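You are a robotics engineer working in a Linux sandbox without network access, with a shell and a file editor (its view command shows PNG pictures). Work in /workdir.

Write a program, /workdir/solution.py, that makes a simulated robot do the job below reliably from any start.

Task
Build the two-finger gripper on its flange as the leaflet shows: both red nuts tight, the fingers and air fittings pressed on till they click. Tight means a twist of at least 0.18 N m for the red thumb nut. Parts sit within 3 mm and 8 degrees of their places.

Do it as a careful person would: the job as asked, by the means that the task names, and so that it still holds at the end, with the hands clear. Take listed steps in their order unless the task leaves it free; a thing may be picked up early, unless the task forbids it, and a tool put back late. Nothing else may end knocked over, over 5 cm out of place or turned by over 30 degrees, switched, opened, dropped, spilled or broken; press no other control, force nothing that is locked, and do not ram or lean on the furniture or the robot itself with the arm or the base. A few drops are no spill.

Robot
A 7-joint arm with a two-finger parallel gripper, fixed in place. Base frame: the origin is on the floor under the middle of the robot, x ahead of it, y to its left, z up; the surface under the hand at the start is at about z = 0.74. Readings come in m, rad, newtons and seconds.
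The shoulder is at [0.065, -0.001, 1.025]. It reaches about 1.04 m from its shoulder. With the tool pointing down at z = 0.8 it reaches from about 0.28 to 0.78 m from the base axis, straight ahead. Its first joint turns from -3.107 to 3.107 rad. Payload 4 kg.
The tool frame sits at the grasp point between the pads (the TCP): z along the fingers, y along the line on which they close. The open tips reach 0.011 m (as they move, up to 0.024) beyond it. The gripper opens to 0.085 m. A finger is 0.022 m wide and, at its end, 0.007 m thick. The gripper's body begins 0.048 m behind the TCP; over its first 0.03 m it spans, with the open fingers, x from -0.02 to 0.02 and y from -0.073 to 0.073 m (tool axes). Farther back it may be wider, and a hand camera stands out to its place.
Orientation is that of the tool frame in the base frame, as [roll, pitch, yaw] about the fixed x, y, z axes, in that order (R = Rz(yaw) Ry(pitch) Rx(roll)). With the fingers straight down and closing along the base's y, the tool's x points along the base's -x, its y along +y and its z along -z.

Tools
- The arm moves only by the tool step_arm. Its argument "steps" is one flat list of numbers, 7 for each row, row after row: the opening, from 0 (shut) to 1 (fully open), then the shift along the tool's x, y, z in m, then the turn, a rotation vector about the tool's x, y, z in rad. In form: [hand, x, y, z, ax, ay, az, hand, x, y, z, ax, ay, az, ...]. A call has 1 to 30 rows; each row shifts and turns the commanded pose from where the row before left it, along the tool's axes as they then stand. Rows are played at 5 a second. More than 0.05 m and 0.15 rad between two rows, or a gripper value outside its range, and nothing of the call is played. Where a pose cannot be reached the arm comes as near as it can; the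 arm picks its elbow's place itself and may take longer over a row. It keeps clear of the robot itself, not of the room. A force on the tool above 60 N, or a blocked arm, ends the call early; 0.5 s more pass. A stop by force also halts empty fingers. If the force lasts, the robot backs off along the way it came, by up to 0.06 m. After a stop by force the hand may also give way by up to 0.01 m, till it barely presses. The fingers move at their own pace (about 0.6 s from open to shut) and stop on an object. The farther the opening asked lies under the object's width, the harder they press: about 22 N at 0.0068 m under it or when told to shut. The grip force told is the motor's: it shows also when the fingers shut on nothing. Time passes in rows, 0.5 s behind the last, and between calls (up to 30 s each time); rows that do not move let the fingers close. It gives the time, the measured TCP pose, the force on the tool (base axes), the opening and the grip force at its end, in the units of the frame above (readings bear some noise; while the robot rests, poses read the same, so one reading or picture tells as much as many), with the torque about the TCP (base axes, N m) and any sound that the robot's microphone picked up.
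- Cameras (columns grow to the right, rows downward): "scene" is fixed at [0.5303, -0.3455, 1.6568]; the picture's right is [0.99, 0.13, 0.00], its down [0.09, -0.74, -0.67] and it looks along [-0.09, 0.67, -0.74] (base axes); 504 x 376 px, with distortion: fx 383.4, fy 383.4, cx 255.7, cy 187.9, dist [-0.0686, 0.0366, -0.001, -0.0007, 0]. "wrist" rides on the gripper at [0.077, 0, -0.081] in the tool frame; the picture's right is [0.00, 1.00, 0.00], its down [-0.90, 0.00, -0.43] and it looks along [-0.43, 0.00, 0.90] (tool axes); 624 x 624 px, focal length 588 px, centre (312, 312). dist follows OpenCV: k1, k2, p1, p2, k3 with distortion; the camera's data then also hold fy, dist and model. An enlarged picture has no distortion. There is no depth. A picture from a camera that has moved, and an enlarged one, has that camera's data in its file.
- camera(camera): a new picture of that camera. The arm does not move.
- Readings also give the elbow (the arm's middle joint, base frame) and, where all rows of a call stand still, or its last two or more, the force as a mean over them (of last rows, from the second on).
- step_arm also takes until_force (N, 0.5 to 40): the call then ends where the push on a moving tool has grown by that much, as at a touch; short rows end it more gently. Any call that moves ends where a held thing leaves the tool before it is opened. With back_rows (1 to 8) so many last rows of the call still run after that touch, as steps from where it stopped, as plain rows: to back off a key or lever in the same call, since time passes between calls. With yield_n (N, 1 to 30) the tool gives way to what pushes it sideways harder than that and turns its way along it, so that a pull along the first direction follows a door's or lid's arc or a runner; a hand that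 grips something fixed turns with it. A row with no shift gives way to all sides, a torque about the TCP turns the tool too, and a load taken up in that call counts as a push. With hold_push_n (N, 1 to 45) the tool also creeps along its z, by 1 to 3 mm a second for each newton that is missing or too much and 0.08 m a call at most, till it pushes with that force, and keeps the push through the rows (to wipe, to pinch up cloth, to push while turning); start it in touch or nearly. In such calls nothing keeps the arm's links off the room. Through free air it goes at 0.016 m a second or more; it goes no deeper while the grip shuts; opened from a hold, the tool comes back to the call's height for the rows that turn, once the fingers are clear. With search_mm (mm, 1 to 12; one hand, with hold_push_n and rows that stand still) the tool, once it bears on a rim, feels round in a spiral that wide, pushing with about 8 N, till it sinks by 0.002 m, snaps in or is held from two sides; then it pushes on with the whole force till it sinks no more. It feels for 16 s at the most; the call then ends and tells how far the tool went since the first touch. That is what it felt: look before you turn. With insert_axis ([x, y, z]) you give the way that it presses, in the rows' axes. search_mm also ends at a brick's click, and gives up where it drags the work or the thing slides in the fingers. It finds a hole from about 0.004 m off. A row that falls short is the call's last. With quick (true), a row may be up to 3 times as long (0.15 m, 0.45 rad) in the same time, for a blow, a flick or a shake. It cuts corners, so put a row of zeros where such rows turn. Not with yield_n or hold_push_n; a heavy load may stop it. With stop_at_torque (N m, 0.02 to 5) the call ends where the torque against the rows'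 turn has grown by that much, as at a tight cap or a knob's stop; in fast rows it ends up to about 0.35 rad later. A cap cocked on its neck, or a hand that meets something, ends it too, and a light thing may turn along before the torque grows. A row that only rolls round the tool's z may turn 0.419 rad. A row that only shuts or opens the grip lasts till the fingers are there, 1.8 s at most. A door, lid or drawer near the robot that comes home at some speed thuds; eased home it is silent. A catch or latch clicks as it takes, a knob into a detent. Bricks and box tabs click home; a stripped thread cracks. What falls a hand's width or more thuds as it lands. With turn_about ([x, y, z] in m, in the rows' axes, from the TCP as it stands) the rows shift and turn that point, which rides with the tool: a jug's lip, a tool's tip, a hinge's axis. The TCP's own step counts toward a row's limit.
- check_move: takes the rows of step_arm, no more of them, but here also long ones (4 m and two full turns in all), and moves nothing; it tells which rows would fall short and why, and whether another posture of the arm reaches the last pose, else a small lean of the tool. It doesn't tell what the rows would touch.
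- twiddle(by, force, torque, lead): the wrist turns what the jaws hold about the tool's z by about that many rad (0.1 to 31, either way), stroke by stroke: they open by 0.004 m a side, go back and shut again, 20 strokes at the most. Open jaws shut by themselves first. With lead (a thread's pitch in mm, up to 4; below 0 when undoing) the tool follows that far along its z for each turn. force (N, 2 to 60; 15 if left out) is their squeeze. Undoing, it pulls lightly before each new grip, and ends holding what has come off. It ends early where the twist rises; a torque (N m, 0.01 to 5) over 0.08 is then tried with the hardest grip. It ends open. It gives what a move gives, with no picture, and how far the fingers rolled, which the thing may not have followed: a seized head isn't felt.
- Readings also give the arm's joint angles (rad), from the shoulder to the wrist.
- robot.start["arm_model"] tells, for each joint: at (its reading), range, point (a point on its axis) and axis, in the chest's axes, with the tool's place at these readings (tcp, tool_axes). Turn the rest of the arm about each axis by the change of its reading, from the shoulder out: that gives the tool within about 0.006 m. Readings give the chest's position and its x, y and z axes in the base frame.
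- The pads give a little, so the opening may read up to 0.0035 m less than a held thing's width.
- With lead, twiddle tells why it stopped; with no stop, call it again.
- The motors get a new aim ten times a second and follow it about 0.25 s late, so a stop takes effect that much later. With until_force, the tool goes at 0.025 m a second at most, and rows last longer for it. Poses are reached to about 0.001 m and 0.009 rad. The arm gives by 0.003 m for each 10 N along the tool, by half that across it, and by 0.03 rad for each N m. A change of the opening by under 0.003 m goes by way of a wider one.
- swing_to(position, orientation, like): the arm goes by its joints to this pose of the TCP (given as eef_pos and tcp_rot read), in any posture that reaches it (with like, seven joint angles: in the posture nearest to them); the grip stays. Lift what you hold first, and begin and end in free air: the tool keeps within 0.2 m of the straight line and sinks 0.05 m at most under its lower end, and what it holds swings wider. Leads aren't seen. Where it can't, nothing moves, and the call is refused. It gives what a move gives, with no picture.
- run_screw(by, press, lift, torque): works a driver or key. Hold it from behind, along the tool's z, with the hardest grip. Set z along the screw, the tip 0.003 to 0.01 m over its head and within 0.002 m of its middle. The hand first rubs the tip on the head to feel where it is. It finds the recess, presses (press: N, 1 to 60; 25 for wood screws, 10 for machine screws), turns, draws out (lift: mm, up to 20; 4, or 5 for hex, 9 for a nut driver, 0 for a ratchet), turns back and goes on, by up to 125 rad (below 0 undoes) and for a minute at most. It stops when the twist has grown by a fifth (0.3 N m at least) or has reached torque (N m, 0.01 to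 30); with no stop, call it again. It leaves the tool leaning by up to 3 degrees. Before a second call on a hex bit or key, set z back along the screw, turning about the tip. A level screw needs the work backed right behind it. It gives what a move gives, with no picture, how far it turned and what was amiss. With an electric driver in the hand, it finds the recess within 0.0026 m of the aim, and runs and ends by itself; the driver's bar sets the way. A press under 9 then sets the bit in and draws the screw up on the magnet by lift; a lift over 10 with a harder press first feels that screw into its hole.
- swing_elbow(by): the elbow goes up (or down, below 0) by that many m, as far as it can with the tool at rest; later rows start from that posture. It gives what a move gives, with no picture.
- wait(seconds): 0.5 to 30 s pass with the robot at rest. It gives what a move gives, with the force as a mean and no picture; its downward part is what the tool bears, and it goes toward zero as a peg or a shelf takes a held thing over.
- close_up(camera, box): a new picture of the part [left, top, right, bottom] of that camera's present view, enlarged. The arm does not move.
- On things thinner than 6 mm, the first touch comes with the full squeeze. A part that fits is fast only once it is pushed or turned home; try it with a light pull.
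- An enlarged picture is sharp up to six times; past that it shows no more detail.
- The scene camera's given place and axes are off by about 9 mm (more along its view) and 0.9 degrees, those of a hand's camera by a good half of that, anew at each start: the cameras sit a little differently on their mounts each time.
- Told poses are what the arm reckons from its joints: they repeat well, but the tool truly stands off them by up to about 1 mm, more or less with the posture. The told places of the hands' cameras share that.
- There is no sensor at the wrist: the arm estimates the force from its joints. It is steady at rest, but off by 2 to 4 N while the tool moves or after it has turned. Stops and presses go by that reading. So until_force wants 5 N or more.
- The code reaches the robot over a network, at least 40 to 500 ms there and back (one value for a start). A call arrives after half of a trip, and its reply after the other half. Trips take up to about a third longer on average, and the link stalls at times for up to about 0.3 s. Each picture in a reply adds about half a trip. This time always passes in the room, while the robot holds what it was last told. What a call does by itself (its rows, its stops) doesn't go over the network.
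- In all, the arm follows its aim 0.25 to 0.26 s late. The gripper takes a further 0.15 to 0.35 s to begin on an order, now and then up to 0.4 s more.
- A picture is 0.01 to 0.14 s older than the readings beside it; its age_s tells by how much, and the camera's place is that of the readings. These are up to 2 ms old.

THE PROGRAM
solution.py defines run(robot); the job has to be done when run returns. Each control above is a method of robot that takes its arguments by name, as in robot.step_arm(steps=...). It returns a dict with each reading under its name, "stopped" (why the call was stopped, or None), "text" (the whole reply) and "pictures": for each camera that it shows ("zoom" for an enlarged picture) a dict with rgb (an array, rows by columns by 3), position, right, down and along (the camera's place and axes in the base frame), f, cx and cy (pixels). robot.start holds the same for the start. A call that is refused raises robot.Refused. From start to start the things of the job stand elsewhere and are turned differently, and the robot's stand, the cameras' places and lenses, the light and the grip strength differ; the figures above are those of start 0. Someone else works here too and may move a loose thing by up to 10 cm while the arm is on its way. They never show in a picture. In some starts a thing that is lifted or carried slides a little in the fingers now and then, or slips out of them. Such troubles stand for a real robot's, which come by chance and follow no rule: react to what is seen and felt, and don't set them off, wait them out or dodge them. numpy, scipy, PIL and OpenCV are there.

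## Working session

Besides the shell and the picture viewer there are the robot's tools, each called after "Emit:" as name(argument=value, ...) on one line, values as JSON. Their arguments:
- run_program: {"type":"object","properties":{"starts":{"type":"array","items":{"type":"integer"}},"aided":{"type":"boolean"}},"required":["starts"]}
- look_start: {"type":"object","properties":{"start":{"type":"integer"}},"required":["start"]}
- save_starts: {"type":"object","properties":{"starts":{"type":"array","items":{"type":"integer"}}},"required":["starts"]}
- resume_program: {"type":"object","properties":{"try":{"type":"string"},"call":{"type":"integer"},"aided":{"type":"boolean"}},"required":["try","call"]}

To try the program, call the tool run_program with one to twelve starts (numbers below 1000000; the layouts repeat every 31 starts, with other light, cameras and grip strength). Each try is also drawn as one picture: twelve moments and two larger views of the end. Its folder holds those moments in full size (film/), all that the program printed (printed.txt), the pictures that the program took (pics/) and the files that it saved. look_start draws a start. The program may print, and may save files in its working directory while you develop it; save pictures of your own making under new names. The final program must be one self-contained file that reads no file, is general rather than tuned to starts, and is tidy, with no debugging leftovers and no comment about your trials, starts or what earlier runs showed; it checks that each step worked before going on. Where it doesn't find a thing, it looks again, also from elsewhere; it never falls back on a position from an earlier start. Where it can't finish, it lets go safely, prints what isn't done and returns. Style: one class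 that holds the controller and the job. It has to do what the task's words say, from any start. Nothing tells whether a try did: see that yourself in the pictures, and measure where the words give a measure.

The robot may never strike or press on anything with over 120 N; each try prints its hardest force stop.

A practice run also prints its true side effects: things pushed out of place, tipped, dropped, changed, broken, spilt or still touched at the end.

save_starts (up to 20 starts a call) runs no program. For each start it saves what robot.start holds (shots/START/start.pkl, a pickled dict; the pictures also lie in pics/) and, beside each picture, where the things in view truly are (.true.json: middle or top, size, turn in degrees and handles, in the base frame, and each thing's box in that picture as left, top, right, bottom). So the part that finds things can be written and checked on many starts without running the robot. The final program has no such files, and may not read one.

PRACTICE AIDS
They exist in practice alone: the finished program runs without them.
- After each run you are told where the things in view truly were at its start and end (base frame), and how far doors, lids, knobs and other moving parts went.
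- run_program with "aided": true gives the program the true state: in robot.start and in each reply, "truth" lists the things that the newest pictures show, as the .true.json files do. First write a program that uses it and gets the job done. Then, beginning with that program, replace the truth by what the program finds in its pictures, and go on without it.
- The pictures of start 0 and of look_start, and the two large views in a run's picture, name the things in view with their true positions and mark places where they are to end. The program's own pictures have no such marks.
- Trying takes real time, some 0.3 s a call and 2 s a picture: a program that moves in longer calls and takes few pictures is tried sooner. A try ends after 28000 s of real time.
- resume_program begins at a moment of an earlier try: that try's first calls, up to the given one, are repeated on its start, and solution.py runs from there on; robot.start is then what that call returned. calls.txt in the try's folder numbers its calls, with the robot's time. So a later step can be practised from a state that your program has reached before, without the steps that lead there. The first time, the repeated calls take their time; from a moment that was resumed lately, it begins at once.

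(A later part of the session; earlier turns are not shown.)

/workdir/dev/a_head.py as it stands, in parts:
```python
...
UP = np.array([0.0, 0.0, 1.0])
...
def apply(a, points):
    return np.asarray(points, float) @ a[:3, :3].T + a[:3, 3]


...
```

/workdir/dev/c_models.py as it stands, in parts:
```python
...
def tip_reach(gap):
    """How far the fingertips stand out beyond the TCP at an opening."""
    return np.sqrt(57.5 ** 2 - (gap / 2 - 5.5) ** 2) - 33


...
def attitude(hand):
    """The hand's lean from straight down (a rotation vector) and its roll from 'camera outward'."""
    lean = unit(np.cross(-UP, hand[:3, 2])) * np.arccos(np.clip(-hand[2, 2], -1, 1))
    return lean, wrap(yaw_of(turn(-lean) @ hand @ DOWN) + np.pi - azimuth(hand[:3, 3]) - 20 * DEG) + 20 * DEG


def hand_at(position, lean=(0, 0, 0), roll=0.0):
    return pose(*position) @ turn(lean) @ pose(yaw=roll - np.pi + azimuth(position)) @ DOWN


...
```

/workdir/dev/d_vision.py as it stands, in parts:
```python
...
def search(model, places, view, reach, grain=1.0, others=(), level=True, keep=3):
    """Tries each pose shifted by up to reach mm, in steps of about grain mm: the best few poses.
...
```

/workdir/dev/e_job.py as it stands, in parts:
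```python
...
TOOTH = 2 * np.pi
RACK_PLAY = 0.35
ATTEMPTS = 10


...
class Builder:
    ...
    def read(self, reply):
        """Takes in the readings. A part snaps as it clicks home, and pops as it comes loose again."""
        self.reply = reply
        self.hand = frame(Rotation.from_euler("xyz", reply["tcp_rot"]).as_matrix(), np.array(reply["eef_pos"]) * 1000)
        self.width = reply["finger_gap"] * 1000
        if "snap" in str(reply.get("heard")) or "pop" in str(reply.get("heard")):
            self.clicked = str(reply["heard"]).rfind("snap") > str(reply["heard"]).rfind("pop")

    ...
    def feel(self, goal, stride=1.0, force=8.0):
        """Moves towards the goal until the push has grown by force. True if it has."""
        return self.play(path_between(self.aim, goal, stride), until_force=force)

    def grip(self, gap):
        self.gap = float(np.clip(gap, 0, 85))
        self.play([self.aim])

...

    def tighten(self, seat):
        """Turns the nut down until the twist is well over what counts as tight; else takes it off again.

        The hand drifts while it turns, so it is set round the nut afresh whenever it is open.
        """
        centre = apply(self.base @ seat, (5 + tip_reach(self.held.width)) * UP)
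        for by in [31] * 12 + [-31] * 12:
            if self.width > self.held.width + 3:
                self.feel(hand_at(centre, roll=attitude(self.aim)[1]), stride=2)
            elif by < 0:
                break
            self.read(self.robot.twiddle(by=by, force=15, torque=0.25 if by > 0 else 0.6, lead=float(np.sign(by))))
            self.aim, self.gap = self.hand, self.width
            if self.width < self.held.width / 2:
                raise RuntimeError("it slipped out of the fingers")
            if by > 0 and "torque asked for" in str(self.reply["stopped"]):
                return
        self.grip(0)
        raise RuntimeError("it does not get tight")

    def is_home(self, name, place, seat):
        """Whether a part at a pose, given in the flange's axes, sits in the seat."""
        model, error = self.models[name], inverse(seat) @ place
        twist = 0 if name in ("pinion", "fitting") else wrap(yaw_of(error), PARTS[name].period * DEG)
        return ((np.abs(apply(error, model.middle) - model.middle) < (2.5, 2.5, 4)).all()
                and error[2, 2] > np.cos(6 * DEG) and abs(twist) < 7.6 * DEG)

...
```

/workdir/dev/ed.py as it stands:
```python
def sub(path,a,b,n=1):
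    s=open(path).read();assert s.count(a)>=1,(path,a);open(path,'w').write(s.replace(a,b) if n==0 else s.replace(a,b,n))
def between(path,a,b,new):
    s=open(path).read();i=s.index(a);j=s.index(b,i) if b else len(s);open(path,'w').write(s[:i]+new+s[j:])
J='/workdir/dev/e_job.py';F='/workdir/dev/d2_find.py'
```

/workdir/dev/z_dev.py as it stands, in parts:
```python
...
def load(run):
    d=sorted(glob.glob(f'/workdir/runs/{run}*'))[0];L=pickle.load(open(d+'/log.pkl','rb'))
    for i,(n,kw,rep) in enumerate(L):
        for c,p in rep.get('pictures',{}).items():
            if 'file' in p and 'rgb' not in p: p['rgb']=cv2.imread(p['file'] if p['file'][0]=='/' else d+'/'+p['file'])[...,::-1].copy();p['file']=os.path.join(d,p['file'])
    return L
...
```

Emit:
run_program(starts=[442,318,376,411], aided=true)

```text
start 442: the program ran to its end; ended at 1477 s after 473 calls; force stops 0; side effects: none; picture: runs/042_start442/film.png
truly, at the start (base frame, m): gripper housing middle [0.249, 0.627, 0.749], turned -123.0 degrees; brass pinion middle [0.459, 0.127, 0.746], turned -169.0 degrees; gripper cover middle [0.735, 0.272, 0.744], turned 37.0 degrees; toothed rack middle [0.505, 0.438, 0.755], turned 178.0 degrees; dowel pin middle [0.244, 0.345, 0.75], turned -139.0 degrees; finger tip middle [0.641, 0.401, 0.749], turned 96.0 degrees; toothed rack middle [0.456, 0.529, 0.755], turned 22.0 degrees; dowel pin middle [0.27, 0.376, 0.75], turned 125.0 degrees; finger tip middle [0.288, 0.324, 0.749], turned -68.0 degrees; jaw sensor middle [0.334, 0.511, 0.757], turned -32.0 degrees; snap-on finger middle [0.43, 0.236, 0.764], turned 176.0 degrees; red thumb nut middle [0.567, 0.224, 0.747], turned -178.0 degrees; air fitting middle [0.186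, 0.375, 0.754], turned -128.0 degrees; snap-on finger middle [0.586, 0.476, 0.764], turned 61.0 degrees; red thumb nut middle [0.611, 0.063, 0.747], turned -52.0 degrees; air fitting middle [0.338, 0.273, 0.754], turned 5.0 degrees
truly, at the end (base frame, m): gripper housing middle [0.391, 0.392, 0.765], turned -45.0 degrees; gripper cover middle [0.401, 0.401, 0.778], turned 135.0 degrees; toothed rack middle [0.384, 0.394, 0.777], turned 135.0 degrees; dowel pin middle [0.371, 0.431, 0.772], turned -145.0 degrees; finger tip middle [0.641, 0.401, 0.749], turned 96.0 degrees; toothed rack middle [0.417, 0.409, 0.777], turned -45.0 degrees; finger tip middle [0.288, 0.324, 0.749], turned -68.0 degrees; jaw sensor middle [0.334, 0.511, 0.757], turned -32.0 degrees; snap-on finger middle [0.43, 0.236, 0.764], turned 176.0 degrees; red thumb nut middle [0.449, 0.353, 0.789], turned 151.0 degrees; air fitting middle [0.186, 0.375, 0.754], turned -128.0 degrees; snap-on finger middle [0.586, 0.476, 0.764], turned 61.0 degrees; red thumb nut middle [0.353, 0.449, 0.789], turned -51.0 degrees; air fitting middle [0.338, 0.273, 0.754], turned 5.0 degrees; parts block middle [0.15, 0.482, 0.747], turned -45.0 degrees; gripper leaflet middle [0.619, 0.619, 0.873], turned -45.0 degrees
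 rolled ['fingers rolled: 2.007', 'strokes: 2'] {'centre': [0.449, 0.353, 0.789], 'yaw': 152.0, 'tilt': 0, 'foot_top_z': [0.782, 0.797]}
T 1.5 rolled ['fingers rolled: 2.007', 'strokes: 3'] {'centre': [0.449, 0.353, 0.789], 'yaw': 151.0, 'tilt': 0, 'foot_top_z': [0.782, 0.797]}
normal {'centre': [0.353, 0.449, 0.789], 'yaw': -34.0, 'tilt': 0, 'foot_top_z': [0.782, 0.797]}
T 0.1 rolled ['fingers rolled: 0.017', 'strokes: 2', 'stopped: the twist at the wrist rose to the torque asked for'] {'centre': [0.353, 0.449, 0.789], 'yaw': -35.0, 'tilt': 0, 'foot_top_z': [0.782, 0.797]}
T 0.14 rolled ['fingers rolled: 0.017', 'strokes: 2', 'stopped: the twist at the wrist rose to the torque asked for'] {'centre': [0.353, 0.449, 0.789], 'yaw': -37.0, 'tilt': 0, 'foot_top_z': [0.782, 0.797]}
T 0.18 rolled ['fingers rolled: 0.017', 'strokes: 2', 'stopped: the twist at the wrist rose to the torque asked for'] {'centre': [0.353, 0.449, 0.789], 'yaw': -39.0, 'tilt': 0, 'foot_top_z': [0.782, 0.797]}
T 0.22 rolled ['fingers rolled: 0.035', 'strokes: 2', 'stopped: the twist at the wrist rose to the torque asked for'] {'centre': [0.353, 0.449, 0.789], 'yaw': -42.0, 'tilt': 0, 'foot_top_z': [0.782, 0.797]}
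T 0.25 rolled ['fingers rolled: 0.035', 'strokes: 2', 'stopped: the twist at the wrist rose to the torque asked for'] {'centre': [0.353, 0.449, 0.789], 'yaw': -43.0, 'tilt': 0, 'foot_top_z': [0.782, 0.797]}
T 0.3 rolled ['fingers rolled: 2.007', 'strokes: 2'] {'centre': [0.353, 0.449, 0.789], 'yaw': -45.0, 'tilt': 0, 'foot_top_z': [0.782, 0.797]}
T 0.35 rolled ['fingers rolled: 2.007', 'strokes: 5'] {'centre': [0.353, 0.449, 0.789], 'yaw': -46.0, 'tilt': 0, 'foot_top_z': [0.782, 0.797]}
T 0.45 rolled ['fingers rolled: 0.873', 'strokes: 3', 'stopped: the twist at the wrist rose to the torque asked for'] {'centre': [0.353, 0.449, 0.789], 'yaw': -47.0, 'tilt': 0, 'foot_top_z': [0.782, 0.797]}
T 0.6 rolled ['fingers rolled: 2.007', 'strokes: 3'] {'centre': [0.353, 0.449, 0.789], 'yaw': -49.0, 'tilt': 0, 'foot_top_z': [0.782, 0.797]}
T 0.8 rolled ['fingers rolled: 2.007', 'strokes: 3'] {'centre': [0.353, 0.449, 0.789], 'yaw': -49.0, 'tilt': 0, 'foot_top_z': [0.782, 0.797]}
T 1.0 rolled ['fingers rolled: 2.007', 'strokes: 3'] {'centre': [0.353, 0.449, 0.789], 'yaw': -50.0, 'tilt': 0, 'foot_top_z': [0.782, 0.797]}
T 1.5 rolled ['fingers rolled: 2.007', 'strokes: 2'] {'centre': [0.353, 0.449, 0.789], 'yaw': -51.0, 'tilt': 0, 'foot_top_z': [0.782, 0.797]}
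END t 1477.0 calls 473 built 8

start 318: the program ran to its end; ended at 1406 s after 423 calls; force stops 0; side effects: none; picture: runs/042_start318/film.png
truly, at the start (base frame, m): gripper housing middle [0.249, 0.627, 0.749], turned -123.0 degrees; brass pinion middle [0.459, 0.127, 0.746], turned -169.0 degrees; gripper cover middle [0.735, 0.272, 0.744], turned 37.0 degrees; toothed rack middle [0.505, 0.438, 0.755], turned 178.0 degrees; dowel pin middle [0.244, 0.345, 0.75], turned -139.0 degrees; finger tip middle [0.641, 0.401, 0.749], turned 96.0 degrees; toothed rack middle [0.456, 0.529, 0.755], turned 22.0 degrees; dowel pin middle [0.27, 0.376, 0.75], turned 125.0 degrees; finger tip middle [0.288, 0.324, 0.749], turned -68.0 degrees; jaw sensor middle [0.334, 0.511, 0.757], turned -32.0 degrees; snap-on finger middle [0.43, 0.236, 0.764], turned 176.0 degrees; red thumb nut middle [0.567, 0.224, 0.747], turned -178.0 degrees; air fitting middle [0.186, 0.375, 0.754], turned -128.0 degrees; snap-on finger middle [0.586, 0.476, 0.764], turned 61.0 degrees; red thumb nut middle [0.611, 0.063, 0.747], turned -52.0 degrees; air fitting middle [0.338, 0.273, 0.754], turned 5.0 degrees
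truly, at the end (base frame, m): gripper housing middle [0.391, 0.392, 0.765], turned -45.0 degrees; gripper cover middle [0.401, 0.401, 0.778], turned 135.0 degrees; toothed rack middle [0.386, 0.394, 0.777], turned 135.0 degrees; toothed rack middle [0.417, 0.409, 0.777], turned -45.0 degrees; dowel pin middle [0.372, 0.431, 0.772], turned -71.0 degrees; finger tip middle [0.288, 0.324, 0.749], turned -68.0 degrees; jaw sensor middle [0.334, 0.511, 0.757], turned -32.0 degrees; snap-on finger middle [0.43, 0.236, 0.764], turned 176.0 degrees; red thumb nut middle [0.449, 0.353, 0.789], turned 165.0 degrees; air fitting middle [0.186, 0.375, 0.754], turned -128.0 degrees; red thumb nut middle [0.353, 0.449, 0.789], turned -58.0 degrees; air fitting middle [0.338, 0.273, 0.754], turned 5.0 degrees; parts block middle [0.15, 0.482, 0.747], turned -45.0 degrees; gripper leaflet middle [0.619, 0.619, 0.873], turned -45.0 degrees
66.0, 'tilt': 0, 'foot_top_z': [0.782, 0.797]}
T 0.8 rolled ['fingers rolled: 2.007', 'strokes: 2'] {'centre': [0.449, 0.353, 0.789], 'yaw': 166.0, 'tilt': 0, 'foot_top_z': [0.782, 0.797]}
T 1.0 rolled ['fingers rolled: 2.007', 'strokes: 2'] {'centre': [0.449, 0.353, 0.789], 'yaw': 165.0, 'tilt': 0, 'foot_top_z': [0.782, 0.797]}
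T 1.5 rolled ['fingers rolled: 2.007', 'strokes: 2'] {'centre': [0.449, 0.353, 0.789], 'yaw': 165.0, 'tilt': 0, 'foot_top_z': [0.782, 0.797]}
normal {'centre': [0.353, 0.449, 0.789], 'yaw': -49.0, 'tilt': 0, 'foot_top_z': [0.782, 0.797]}
T 0.1 rolled ['fingers rolled: 0.017', 'strokes: 2', 'stopped: the twist at the wrist rose to the torque asked for'] {'centre': [0.353, 0.449, 0.789], 'yaw': -49.0, 'tilt': 0, 'foot_top_z': [0.782, 0.797]}
T 0.14 rolled ['fingers rolled: 0.297', 'strokes: 2', 'stopped: the twist at the wrist rose to the torque asked for'] {'centre': [0.353, 0.449, 0.789], 'yaw': -50.0, 'tilt': 0, 'foot_top_z': [0.782, 0.797]}
T 0.18 rolled ['fingers rolled: 0.0', 'strokes: 2', 'stopped: the twist at the wrist rose to the torque asked for'] {'centre': [0.353, 0.449, 0.789], 'yaw': -50.0, 'tilt': 0, 'foot_top_z': [0.782, 0.797]}
T 0.22 rolled ['fingers rolled: 2.007', 'strokes: 2'] {'centre': [0.353, 0.449, 0.789], 'yaw': -51.0, 'tilt': 0, 'foot_top_z': [0.782, 0.797]}
T 0.25 rolled ['fingers rolled: 2.007', 'strokes: 5'] {'centre': [0.353, 0.449, 0.789], 'yaw': -52.0, 'tilt': 0, 'foot_top_z': [0.782, 0.797]}
T 0.3 rolled ['fingers rolled: 2.007', 'strokes: 3'] {'centre': [0.353, 0.449, 0.789], 'yaw': -54.0, 'tilt': 0, 'foot_top_z': [0.782, 0.797]}
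T 0.35 rolled ['fingers rolled: 2.007', 'strokes: 2'] {'centre': [0.353, 0.449, 0.789], 'yaw': -55.0, 'tilt': 0, 'foot_top_z': [0.782, 0.797]}
T 0.45 rolled ['fingers rolled: 2.007', 'strokes: 3'] {'centre': [0.353, 0.449, 0.789], 'yaw': -55.0, 'tilt': 0, 'foot_top_z': [0.782, 0.797]}
T 0.6 rolled ['fingers rolled: 2.007', 'strokes: 3'] {'centre': [0.353, 0.449, 0.789], 'yaw': -56.0, 'tilt': 0, 'foot_top_z': [0.782, 0.797]}
T 0.8 rolled ['fingers rolled: 2.007', 'strokes: 3'] {'centre': [0.353, 0.449, 0.789], 'yaw': -56.0, 'tilt': 0, 'foot_top_z': [0.782, 0.797]}
T 1.0 rolled ['fingers rolled: 2.007', 'strokes: 3'] {'centre': [0.353, 0.449, 0.789], 'yaw': -57.0, 'tilt': 0, 'foot_top_z': [0.782, 0.797]}
T 1.5 rolled ['fingers rolled: 2.007', 'strokes: 3'] {'centre': [0.353, 0.449, 0.789], 'yaw': -58.0, 'tilt': 0, 'foot_top_z': [0.782, 0.797]}
END t 1406.2 calls 423 built 8

start 376: the program ran to its end; ended at 1140 s after 310 calls; force stops 0; side effects: none; picture: runs/042_start376/film.png
truly, at the start (base frame, m): gripper housing middle [0.647, 0.273, 0.749], turned 5.0 degrees; brass pinion middle [0.487, -0.253, 0.746], turned -117.0 degrees; gripper cover middle [0.609, -0.196, 0.744], turned -170.0 degrees; toothed rack middle [0.497, -0.085, 0.755], turned -151.0 degrees; dowel pin middle [0.452, 0.222, 0.75], turned -179.0 degrees; finger tip middle [0.656, -0.372, 0.749], turned -14.0 degrees; toothed rack middle [0.584, 0.401, 0.755], turned -123.0 degrees; dowel pin middle [0.523, 0.15, 0.75], turned 134.0 degrees; finger tip middle [0.663, -0.3, 0.749], turned -120.0 degrees; jaw sensor middle [0.437, -0.074, 0.757], turned 12.0 degrees; snap-on finger middle [0.578, -0.099, 0.764], turned 22.0 degrees; red thumb nut middle [0.495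, -0.022, 0.747], turned 108.0 degrees; air fitting middle [0.475, 0.117, 0.754], turned 41.0 degrees; snap-on finger middle [0.675, -0.088, 0.764], turned 85.0 degrees; red thumb nut middle [0.493, 0.065, 0.747], turned 167.0 degrees; air fitting middle [0.773, 0.355, 0.754], turned -93.0 degrees
truly, at the end (base frame, m): gripper housing middle [0.603, 0.051, 0.765], turned -90.0 degrees; gripper cover middle [0.617, 0.051, 0.778], turned -90.0 degrees; toothed rack middle [0.6, 0.056, 0.777], turned 90.0 degrees; dowel pin middle [0.617, 0.093, 0.772], turned 167.0 degrees; toothed rack middle [0.633, 0.044, 0.777], turned -90.0 degrees; jaw sensor middle [0.437, -0.074, 0.757], turned 12.0 degrees; snap-on finger middle [0.578, -0.099, 0.764], turned 22.0 degrees; red thumb nut middle [0.617, -0.018, 0.789], turned 43.0 degrees; air fitting middle [0.475, 0.117, 0.754], turned 41.0 degrees; snap-on finger middle [0.675, -0.088, 0.764], turned 85.0 degrees; red thumb nut middle [0.617, 0.118, 0.789], turned 62.0 degrees; air fitting middle [0.773, 0.355, 0.754], turned -93.0 degrees; parts block middle [0.497, 0.285, 0.747], turned -90.0 degrees; gripper leaflet middle [0.928, 0.064, 0.873], turned -91.0 degrees
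'] {'centre': [0.617, -0.018, 0.789], 'yaw': 44.0, 'tilt': 0, 'foot_top_z': [0.782, 0.797]}
T 1.5 rolled ['fingers rolled: 2.007', 'strokes: 3'] {'centre': [0.617, -0.018, 0.789], 'yaw': 43.0, 'tilt': 0, 'foot_top_z': [0.782, 0.797]}
normal {'centre': [0.617, 0.118, 0.789], 'yaw': 91.0, 'tilt': 0, 'foot_top_z': [0.782, 0.797]}
T 0.1 rolled ['fingers rolled: 0.0', 'strokes: 2', 'stopped: the twist at the wrist rose to the torque asked for'] {'centre': [0.617, 0.118, 0.789], 'yaw': 91.0, 'tilt': 0, 'foot_top_z': [0.782, 0.797]}
T 0.14 rolled ['fingers rolled: 0.0', 'strokes: 2', 'stopped: the twist at the wrist rose to the torque asked for'] {'centre': [0.617, 0.118, 0.789], 'yaw': 90.0, 'tilt': 0, 'foot_top_z': [0.782, 0.797]}
T 0.18 rolled ['fingers rolled: 0.0', 'strokes: 2', 'stopped: the twist at the wrist rose to the torque asked for'] {'centre': [0.617, 0.118, 0.789], 'yaw': 89.0, 'tilt': 0, 'foot_top_z': [0.782, 0.797]}
T 0.22 rolled ['fingers rolled: 0.017', 'strokes: 2', 'stopped: the twist at the wrist rose to the torque asked for'] {'centre': [0.617, 0.118, 0.789], 'yaw': 88.0, 'tilt': 0, 'foot_top_z': [0.782, 0.797]}
T 0.25 rolled ['fingers rolled: 0.017', 'strokes: 2', 'stopped: the twist at the wrist rose to the torque asked for'] {'centre': [0.617, 0.118, 0.789], 'yaw': 85.0, 'tilt': 0, 'foot_top_z': [0.782, 0.797]}
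T 0.3 rolled ['fingers rolled: 0.017', 'strokes: 2', 'stopped: the twist at the wrist rose to the torque asked for'] {'centre': [0.617, 0.118, 0.789], 'yaw': 81.0, 'tilt': 0, 'foot_top_z': [0.782, 0.797]}
T 0.35 rolled ['fingers rolled: 0.017', 'strokes: 2', 'stopped: the twist at the wrist rose to the torque asked for'] {'centre': [0.617, 0.118, 0.789], 'yaw': 74.0, 'tilt': 0, 'foot_top_z': [0.782, 0.797]}
T 0.45 rolled ['fingers rolled: 2.007', 'strokes: 2'] {'centre': [0.617, 0.118, 0.789], 'yaw': 66.0, 'tilt': 0, 'foot_top_z': [0.782, 0.797]}
T 0.6 rolled ['fingers rolled: 2.007', 'strokes: 3'] {'centre': [0.617, 0.118, 0.789], 'yaw': 65.0, 'tilt': 0, 'foot_top_z': [0.782, 0.797]}
T 0.8 rolled ['fingers rolled: 2.007', 'strokes: 3'] {'centre': [0.617, 0.118, 0.789], 'yaw': 64.0, 'tilt': 0, 'foot_top_z': [0.782, 0.797]}
T 1.0 rolled ['fingers rolled: 2.007', 'strokes: 3'] {'centre': [0.617, 0.118, 0.789], 'yaw': 63.0, 'tilt': 0, 'foot_top_z': [0.782, 0.797]}
T 1.5 rolled ['fingers rolled: 2.007', 'strokes: 3'] {'centre': [0.617, 0.118, 0.789], 'yaw': 62.0, 'tilt': 0, 'foot_top_z': [0.782, 0.797]}
END t 1140.0 calls 310 built 8

start 411: the program ran to its end; ended at 1293 s after 318 calls; force stops 0; side effects: none; picture: runs/042_start411/film.png
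truly, at the start (base frame, m): gripper housing middle [0.249, 0.627, 0.749], turned -123.0 degrees; brass pinion middle [0.459, 0.127, 0.746], turned -169.0 degrees; gripper cover middle [0.735, 0.272, 0.744], turned 37.0 degrees; toothed rack middle [0.505, 0.438, 0.755], turned 178.0 degrees; dowel pin middle [0.244, 0.345, 0.75], turned -139.0 degrees; finger tip middle [0.641, 0.401, 0.749], turned 96.0 degrees; toothed rack middle [0.456, 0.529, 0.755], turned 22.0 degrees; dowel pin middle [0.27, 0.376, 0.75], turned 125.0 degrees; finger tip middle [0.288, 0.324, 0.749], turned -68.0 degrees; jaw sensor middle [0.334, 0.511, 0.757], turned -32.0 degrees; snap-on finger middle [0.43, 0.236, 0.764], turned 176.0 degrees; red thumb nut middle [0.567, 0.224, 0.747], turned -178.0 degrees; air fitting middle [0.186, 0.375, 0.754], turned -128.0 degrees; snap-on finger middle [0.586, 0.476, 0.764], turned 61.0 degrees; red thumb nut middle [0.611, 0.063, 0.747], turned -52.0 degrees; air fitting middle [0.338, 0.273, 0.754], turned 5.0 degrees
truly, at the end (base frame, m): gripper housing middle [0.391, 0.391, 0.765], turned -45.0 degrees; gripper cover middle [0.4, 0.401, 0.778], turned 135.0 degrees; toothed rack middle [0.384, 0.393, 0.777], turned 135.0 degrees; toothed rack middle [0.416, 0.408, 0.777], turned -45.0 degrees; dowel pin middle [0.371, 0.43, 0.772], turned 141.0 degrees; finger tip middle [0.288, 0.324, 0.749], turned -68.0 degrees; jaw sensor middle [0.334, 0.511, 0.757], turned -32.0 degrees; snap-on finger middle [0.43, 0.236, 0.764], turned 176.0 degrees; red thumb nut middle [0.449, 0.353, 0.789], turned 165.0 degrees; air fitting middle [0.186, 0.375, 0.754], turned -128.0 degrees; snap-on finger middle [0.586, 0.476, 0.764], turned 61.0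 degrees; red thumb nut middle [0.353, 0.449, 0.789], turned -56.0 degrees; air fitting middle [0.338, 0.273, 0.754], turned 5.0 degrees; parts block middle [0.15, 0.482, 0.747], turned -45.0 degrees; gripper leaflet middle [0.619, 0.619, 0.873], turned -45.0 degrees
ngers rolled: 2.007', 'strokes: 3'] {'centre': [0.449, 0.353, 0.789], 'yaw': 166.0, 'tilt': 0, 'foot_top_z': [0.782, 0.797]}
T 1.0 rolled ['fingers rolled: 2.007', 'strokes: 3'] {'centre': [0.449, 0.353, 0.789], 'yaw': 166.0, 'tilt': 0, 'foot_top_z': [0.782, 0.797]}
T 1.5 rolled ['fingers rolled: 2.007', 'strokes: 3'] {'centre': [0.449, 0.353, 0.789], 'yaw': 165.0, 'tilt': 0, 'foot_top_z': [0.782, 0.797]}
normal {'centre': [0.353, 0.449, 0.789], 'yaw': -47.0, 'tilt': 0, 'foot_top_z': [0.782, 0.797]}
T 0.1 rolled ['fingers rolled: 0.0', 'strokes: 2', 'stopped: the twist at the wrist rose to the torque asked for'] {'centre': [0.353, 0.449, 0.789], 'yaw': -48.0, 'tilt': 0, 'foot_top_z': [0.782, 0.797]}
T 0.14 rolled ['fingers rolled: 0.017', 'strokes: 2', 'stopped: the twist at the wrist rose to the torque asked for'] {'centre': [0.353, 0.449, 0.789], 'yaw': -48.0, 'tilt': 0, 'foot_top_z': [0.782, 0.797]}
T 0.18 rolled ['fingers rolled: 0.035', 'strokes: 2', 'stopped: the twist at the wrist rose to the torque asked for'] {'centre': [0.353, 0.449, 0.789], 'yaw': -48.0, 'tilt': 0, 'foot_top_z': [0.782, 0.797]}
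T 0.22 rolled ['fingers rolled: 1.449', 'strokes: 4', 'stopped: the twist at the wrist rose to the torque asked for'] {'centre': [0.353, 0.449, 0.789], 'yaw': -50.0, 'tilt': 0, 'foot_top_z': [0.782, 0.797]}
T 0.25 rolled ['fingers rolled: 2.007', 'strokes: 4'] {'centre': [0.353, 0.449, 0.789], 'yaw': -51.0, 'tilt': 0, 'foot_top_z': [0.782, 0.797]}
T 0.3 rolled ['fingers rolled: 2.007', 'strokes: 3'] {'centre': [0.353, 0.449, 0.789], 'yaw': -52.0, 'tilt': 0, 'foot_top_z': [0.782, 0.797]}
T 0.35 rolled ['fingers rolled: 2.007', 'strokes: 3'] {'centre': [0.353, 0.449, 0.789], 'yaw': -53.0, 'tilt': 0, 'foot_top_z': [0.782, 0.797]}
T 0.45 rolled ['fingers rolled: 2.007', 'strokes: 3'] {'centre': [0.353, 0.449, 0.789], 'yaw': -54.0, 'tilt': 0, 'foot_top_z': [0.782, 0.797]}
T 0.6 rolled ['fingers rolled: 2.007', 'strokes: 2'] {'centre': [0.353, 0.449, 0.789], 'yaw': -54.0, 'tilt': 0, 'foot_top_z': [0.782, 0.797]}
T 0.8 rolled ['fingers rolled: 2.007', 'strokes: 2'] {'centre': [0.353, 0.449, 0.789], 'yaw': -55.0, 'tilt': 0, 'foot_top_z': [0.782, 0.797]}
T 1.0 rolled ['fingers rolled: 2.007', 'strokes: 2'] {'centre': [0.353, 0.449, 0.789], 'yaw': -56.0, 'tilt': 0, 'foot_top_z': [0.782, 0.797]}
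T 1.5 rolled ['fingers rolled: 2.007', 'strokes: 2'] {'centre': [0.353, 0.449, 0.789], 'yaw': -56.0, 'tilt': 0, 'foot_top_z': [0.782, 0.797]}
END t 1292.4 calls 318 built 8
```

```bash
cd /workdir/runs; for r in 042*; do echo == $r; sed -E "s/'centre.*yaw'://; s/'tilt.*//; s/stopped: the twist at the wrist rose to the torque asked for/TORQUE/; s/fingers rolled://" $r/printed.txt | head -18 | cut -c1-130; grep -h "picked" $r/dev.txt | tail -1; done
```

```text
== 042_start318
Step 1, housing: the fingers did not close on it
Step 6, dowel: stopped in row 5: the held thing left the tool; the commanded pose is now the measured one
T 0.08 rolled [' 16.057', 'strokes: 6'] { 10.0, 
T 0.08 rolled [' 15.708', 'strokes: 6'] { -170.0, 
T 0.08 rolled [' 5.62', 'strokes: 4', 'TORQUE'] { -158.0, 
T 0.1 rolled [' 0.035', 'strokes: 2', 'TORQUE'] { -165.0, 
T 0.14 rolled [' 0.035', 'strokes: 2', 'TORQUE'] { -170.0, 
T 0.18 rolled [' 0.017', 'strokes: 2', 'TORQUE'] { -176.0, 
T 0.22 rolled [' 0.035', 'strokes: 2', 'TORQUE'] { 176.0, 
T 0.25 rolled [' 2.007', 'strokes: 4'] { 170.0, 
T 0.3 rolled [' 2.007', 'strokes: 3'] { 169.0, 
T 0.35 rolled [' 2.007', 'strokes: 3'] { 168.0, 
T 0.45 rolled [' 2.007', 'strokes: 2'] { 167.0, 
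T 0.6 rolled [' 2.007', 'strokes: 2'] { 166.0, 
T 0.8 rolled [' 2.007', 'strokes: 2'] { 166.0, 
T 1.0 rolled [' 2.007', 'strokes: 2'] { 165.0, 
T 1.5 rolled [' 2.007', 'strokes: 2'] { 165.0, 
normal { -49.0, 
#374 picked gap 26.0 force 19.6
== 042_start376
T 0.08 rolled [' 16.057', 'strokes: 6'] { -95.0, 
T 0.08 rolled [' 15.533', 'strokes: 6'] { 95.0, 
T 0.08 rolled [' 5.62', 'strokes: 4', 'TORQUE'] { 104.0, 
T 0.1 rolled [' 0.035', 'strokes: 2', 'TORQUE'] { 99.0, 
T 0.14 rolled [' 0.035', 'strokes: 2', 'TORQUE'] { 93.0, 
T 0.18 rolled [' 0.035', 'strokes: 2', 'TORQUE'] { 89.0, 
T 0.22 rolled [' 0.035', 'strokes: 2', 'TORQUE'] { 79.0, 
T 0.25 rolled [' 0.035', 'strokes: 2', 'TORQUE'] { 74.0, 
T 0.3 rolled [' 0.017', 'strokes: 2', 'TORQUE'] { 68.0, 
T 0.35 rolled [' 0.017', 'strokes: 2', 'TORQUE'] { 64.0, 
T 0.45 rolled [' 2.007', 'strokes: 7'] { 48.0, 
T 0.6 rolled [' 2.007', 'strokes: 2'] { 47.0, 
T 0.8 rolled [' 2.007', 'strokes: 3'] { 45.0, 
T 1.0 rolled [' 2.007', 'strokes: 3'] { 44.0, 
T 1.5 rolled [' 2.007', 'strokes: 3'] { 43.0, 
normal { 91.0, 
T 0.1 rolled [' 0.0', 'strokes: 2', 'TORQUE'] { 91.0, 
T 0.14 rolled [' 0.0', 'strokes: 2', 'TORQUE'] { 90.0, 
#261 picked gap 25.2 force 40.2
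== 042_start411
miss rack 10.8; T 0.08 rolled [' 16.057', 'strokes: 6'] { 11.0, 
T 0.08 rolled [' 15.708', 'strokes: 6'] { -170.0, 
T 0.08 rolled [' 5.637', 'strokes: 4', 'TORQUE'] { -156.0, 
T 0.1 rolled [' 0.035', 'strokes: 2', 'TORQUE'] { -160.0, 
T 0.14 rolled [' 0.035', 'strokes: 2', 'TORQUE'] { -167.0, 
T 0.18 rolled [' 0.035', 'strokes: 2', 'TORQUE'] { -176.0, 
T 0.22 rolled [' 1.693', 'strokes: 4', 'TORQUE'] { 173.0, 
T 0.25 rolled [' 1.065', 'strokes: 3', 'TORQUE'] { 171.0, 
T 0.3 rolled [' 2.007', 'strokes: 2'] { 170.0, 
T 0.35 rolled [' 2.007', 'strokes: 3'] { 169.0, 
T 0.45 rolled [' 2.007', 'strokes: 2'] { 168.0, 
T 0.6 rolled [' 2.007', 'strokes: 3'] { 167.0, 
T 0.8 rolled [' 2.007', 'strokes: 3'] { 166.0, 
T 1.0 rolled [' 2.007', 'strokes: 3'] { 166.0, 
T 1.5 rolled [' 2.007', 'strokes: 3'] { 165.0, 
normal { -47.0, 
T 0.1 rolled [' 0.0', 'strokes: 2', 'TORQUE'] { -48.0, 
T 0.14 rolled [' 0.017', 'strokes: 2', 'TORQUE'] { -48.0, 
#269 picked gap 26.0 force 23.2
== 042_start442
Step 1, housing: stopped in row 8: the held thing left the tool; the commanded pose is now the measured one
Step 4, rack: stopped in row 9: the held thing left the tool; the commanded pose is now the measured one
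miss rack 10.3; Step 6, dowel: the fingers did not close on it
T 0.08 rolled [' 16.057', 'strokes: 6'] { 9.0, 
T 0.08 rolled [' 15.708', 'strokes: 6'] { -171.0, 
T 0.08 rolled [' 5.62', 'strokes: 4', 'TORQUE'] { -165.0, 
T 0.1 rolled [' 0.035', 'strokes: 2', 'TORQUE'] { -171.0, 
T 0.14 rolled [' 0.035', 'strokes: 2', 'TORQUE'] { -173.0, 
T 0.18 rolled [' 0.035', 'strokes: 2', 'TORQUE'] { -179.0, 
T 0.22 rolled [' 0.122', 'strokes: 2', 'TORQUE'] { 166.0, 
T 0.25 rolled [' 0.035', 'strokes: 2', 'TORQUE'] { 163.0, 
T 0.3 rolled [' 0.716', 'strokes: 3', 'TORQUE'] { 157.0, 
T 0.35 rolled [' 2.007', 'strokes: 3'] { 156.0, 
T 0.45 rolled [' 2.007', 'strokes: 2'] { 155.0, 
T 0.6 rolled [' 2.007', 'strokes: 2'] { 153.0, 
T 0.8 rolled [' 2.007', 'strokes: 2'] { 153.0, 
T 1.0 rolled [' 2.007', 'strokes: 2'] { 152.0, 
T 1.5 rolled [' 2.007', 'strokes: 3'] { 151.0, 
#424 picked gap 25.5 force 26.9
```

```bash
cd /workdir/dev; python3 - <<'E'
from ed import *
between(J,'    def tighten(self, seat):','    def is_home','''    def twist(self, seat, by, torque):
        """Turns the held nut along its thread. True if the twist rose to the torque.

        The hand drifts while it turns, so it is set round the nut afresh whenever it is open.
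        """
        if self.width > self.held.width + 3:
            centre = apply(self.base @ seat, (5 + tip_reach(self.held.width)) * UP)
            self.feel(hand_at(centre, roll=attitude(self.aim)[1]), stride=2)
        self.read(self.robot.twiddle(by=by, force=15, torque=torque, lead=float(np.sign(by))))
        self.aim, self.gap = self.hand, self.width
        if self.width < self.held.width / 2:
            raise RuntimeError("it slipped out of the fingers")
        return "torque asked for" in str(self.reply["stopped"])

    def tighten(self, seat):
        """Turns the nut down until it is tight, then further for a margin; else takes it off again."""
        if any(self.twist(seat, 31, TIGHT + 0.02) for _ in range(12)):
            self.twist(seat, 2, TIGHT + 0.14)
            return
        for _ in range(12):
            if self.width > self.held.width + 3:
                self.twist(seat, -31, 0.6)
        self.grip(0)
        raise RuntimeError("it does not get tight")

''')
sub(J,'''RACK_PLAY = 0.35
''','''RACK_PLAY = 0.35
TIGHT = 0.18  # N m
''')
E
cd /tmp/w; cat > c6.py <<'E'
import pickle,glob,os,re
for d in sorted(glob.glob('/workdir/runs/0[34]*')):
    if not os.path.exists(d+'/log.pkl') or '042' in d: continue
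    L=pickle.load(open(d+'/log.pkl','rb'))
    f=[float(x) for x in re.findall(r'picked gap \S+ force (\S+)',open(d+'/dev.txt').read())]
    out=[]
    for n,kw,r in L:
        if n=='twiddle' and 'text' in r: out.append(re.search(r'rolled: (\S+)',r['text']).group(1)[:4]+('!' if r['stopped'] else ''))
    print(os.path.basename(d),round(sum(f)/max(1,len(f)),1),' '.join(out))
E
python3 c6.py | sort -k2 -n | head -24
```

```text
034_start41 0.0 
039_start318 19.7 16.0 15.7 5.81! 15.8 15.7 6.33!
031_start35 20.8 16.0 15.5 6.51! 16.0 15.5 6.51!
031_start63 20.8 16.0 15.7 5.81! 15.8 15.7 5.81!
030_start13 21.8 15.8 15.7 6.51! 15.7 15.7 6.51!
034_start74 21.8 16.0 15.7 5.69! 16.0 15.7 5.70!
039_start411 22.8 16.0 15.7 5.81! 15.8 15.7 6.51!
039_start375 23.9 15.7 15.7 6.51! 15.8 15.7 6.51!
039_start440 23.9 16.2 15.7 5.62! 16.2 12.5 8.76!
040_start448 24.8 16.0 15.7 5.81! 15.8 15.7 7.62!
031_start68 25.0 16.2 15.7 5.62! 16.2 15.7 6.30!
040_start316 25.7 16.0 15.7 6.51! 15.8 15.7 6.51!
039_start316 25.8 16.2 15.7 5.62! 16.2 15.7 5.62!
034_start71 25.9 16.0 15.5 6.51! 16.0 15.7 5.70!
031_start96 26.7 15.7 15.7 6.51! 15.8 12.5 9.65!
040_start442 26.8 16.0 15.7 5.82! 15.8 15.7 6.51!
041_start442 26.8 16.0 15.7 6.00! 15.8 15.7 6.33!
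034_start77 27.9 15.7 15.7 6.51! 15.5 15.7 6.51!
030_start1 28.8 15.5 15.7 6.96! 16.2 15.7 5.70!
030_start6 29.8 16.0 15.7 5.81! 15.8 15.7 6.51!
034_start42 29.8 15.5 15.7 6.68! 15.7 15.7 6.51!
032_start42 29.9 15.5 15.7 6.68! 15.7 15.7 6.51!
031_start64 30.8 16.0 15.7 5.70! 16.0 15.7 5.70!
034_start69 30.8 15.8 15.7 6.51! 16.0 15.7 5.62!
```

```bash
cd /workdir/dev; cat build.sh; wc -l *.py; ./build.sh; wc -l ../solution.py; awk 'length>120' ../solution.py | head
```

```text
#!/bin/bash
# build.sh [dev tails...]; without tails the DEV lines are stripped
cd /workdir/dev; cat a_head.py b_solid.py c_models.py d_vision.py d2_find.py e_job.py "$@" > ../solution.py
[ $# = 0 ] && sed -i '/# DEV$/d' ../solution.py
python -m py_compile ../solution.py
    82 a_head.py
   109 b_solid.py
   152 c_models.py
   272 d2_find.py
   178 d2_find_v2.py
   187 d_vision.py
   956 e_job.py
   299 e_job_old.py
   660 e_job_v2.py
   842 e_job_v3.py
   870 e_job_v4.py
   887 e_job_v5.py
   912 e_job_v6.py
   940 e_job_v7.py
     5 ed.py
     8 jt.py
    54 ld.py
    32 lib0.py
     3 m.py
     9 mont.py
     5 ov.py
   131 pm.py
    14 rect.py
    26 t1.py
    24 t10.py
     6 t11.py
    12 t12.py
    25 t13.py
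    18 t14.py
    13 t15.py
    15 t16.py
     6 t17.py
    13 t18.py
    10 t19.py
    24 t2.py
    21 t20.py
    10 t21.py
    21 t22.py
    14 t23.py
    13 t24.py
    30 t25.py
    31 t3.py
    21 t4.py
    19 t5.py
    18 t6.py
    23 t7.py
    16 t8.py
    31 t9.py
     7 tw.py
     4 tx.py
   126 z_dev.py
     3 z_drop1.py
     7 z_drop2.py
    33 z_exp1.py
    19 z_exp2.py
    40 z_exp3.py
    25 z_exp3h.py
    20 z_exp4.py
    17 z_exp5.py
    16 z_exp6.py
    25 z_nut.py
    12 z_pop.py
     1 z_r.py
    23 z_regrasp.py
    13 z_res.py
  8458 total
1744 ../solution.py
            slid = best_of([self.refit_built(host, pose(by) @ host.seat, views, others, spread) for by in range(-6, 7, 2)])
```

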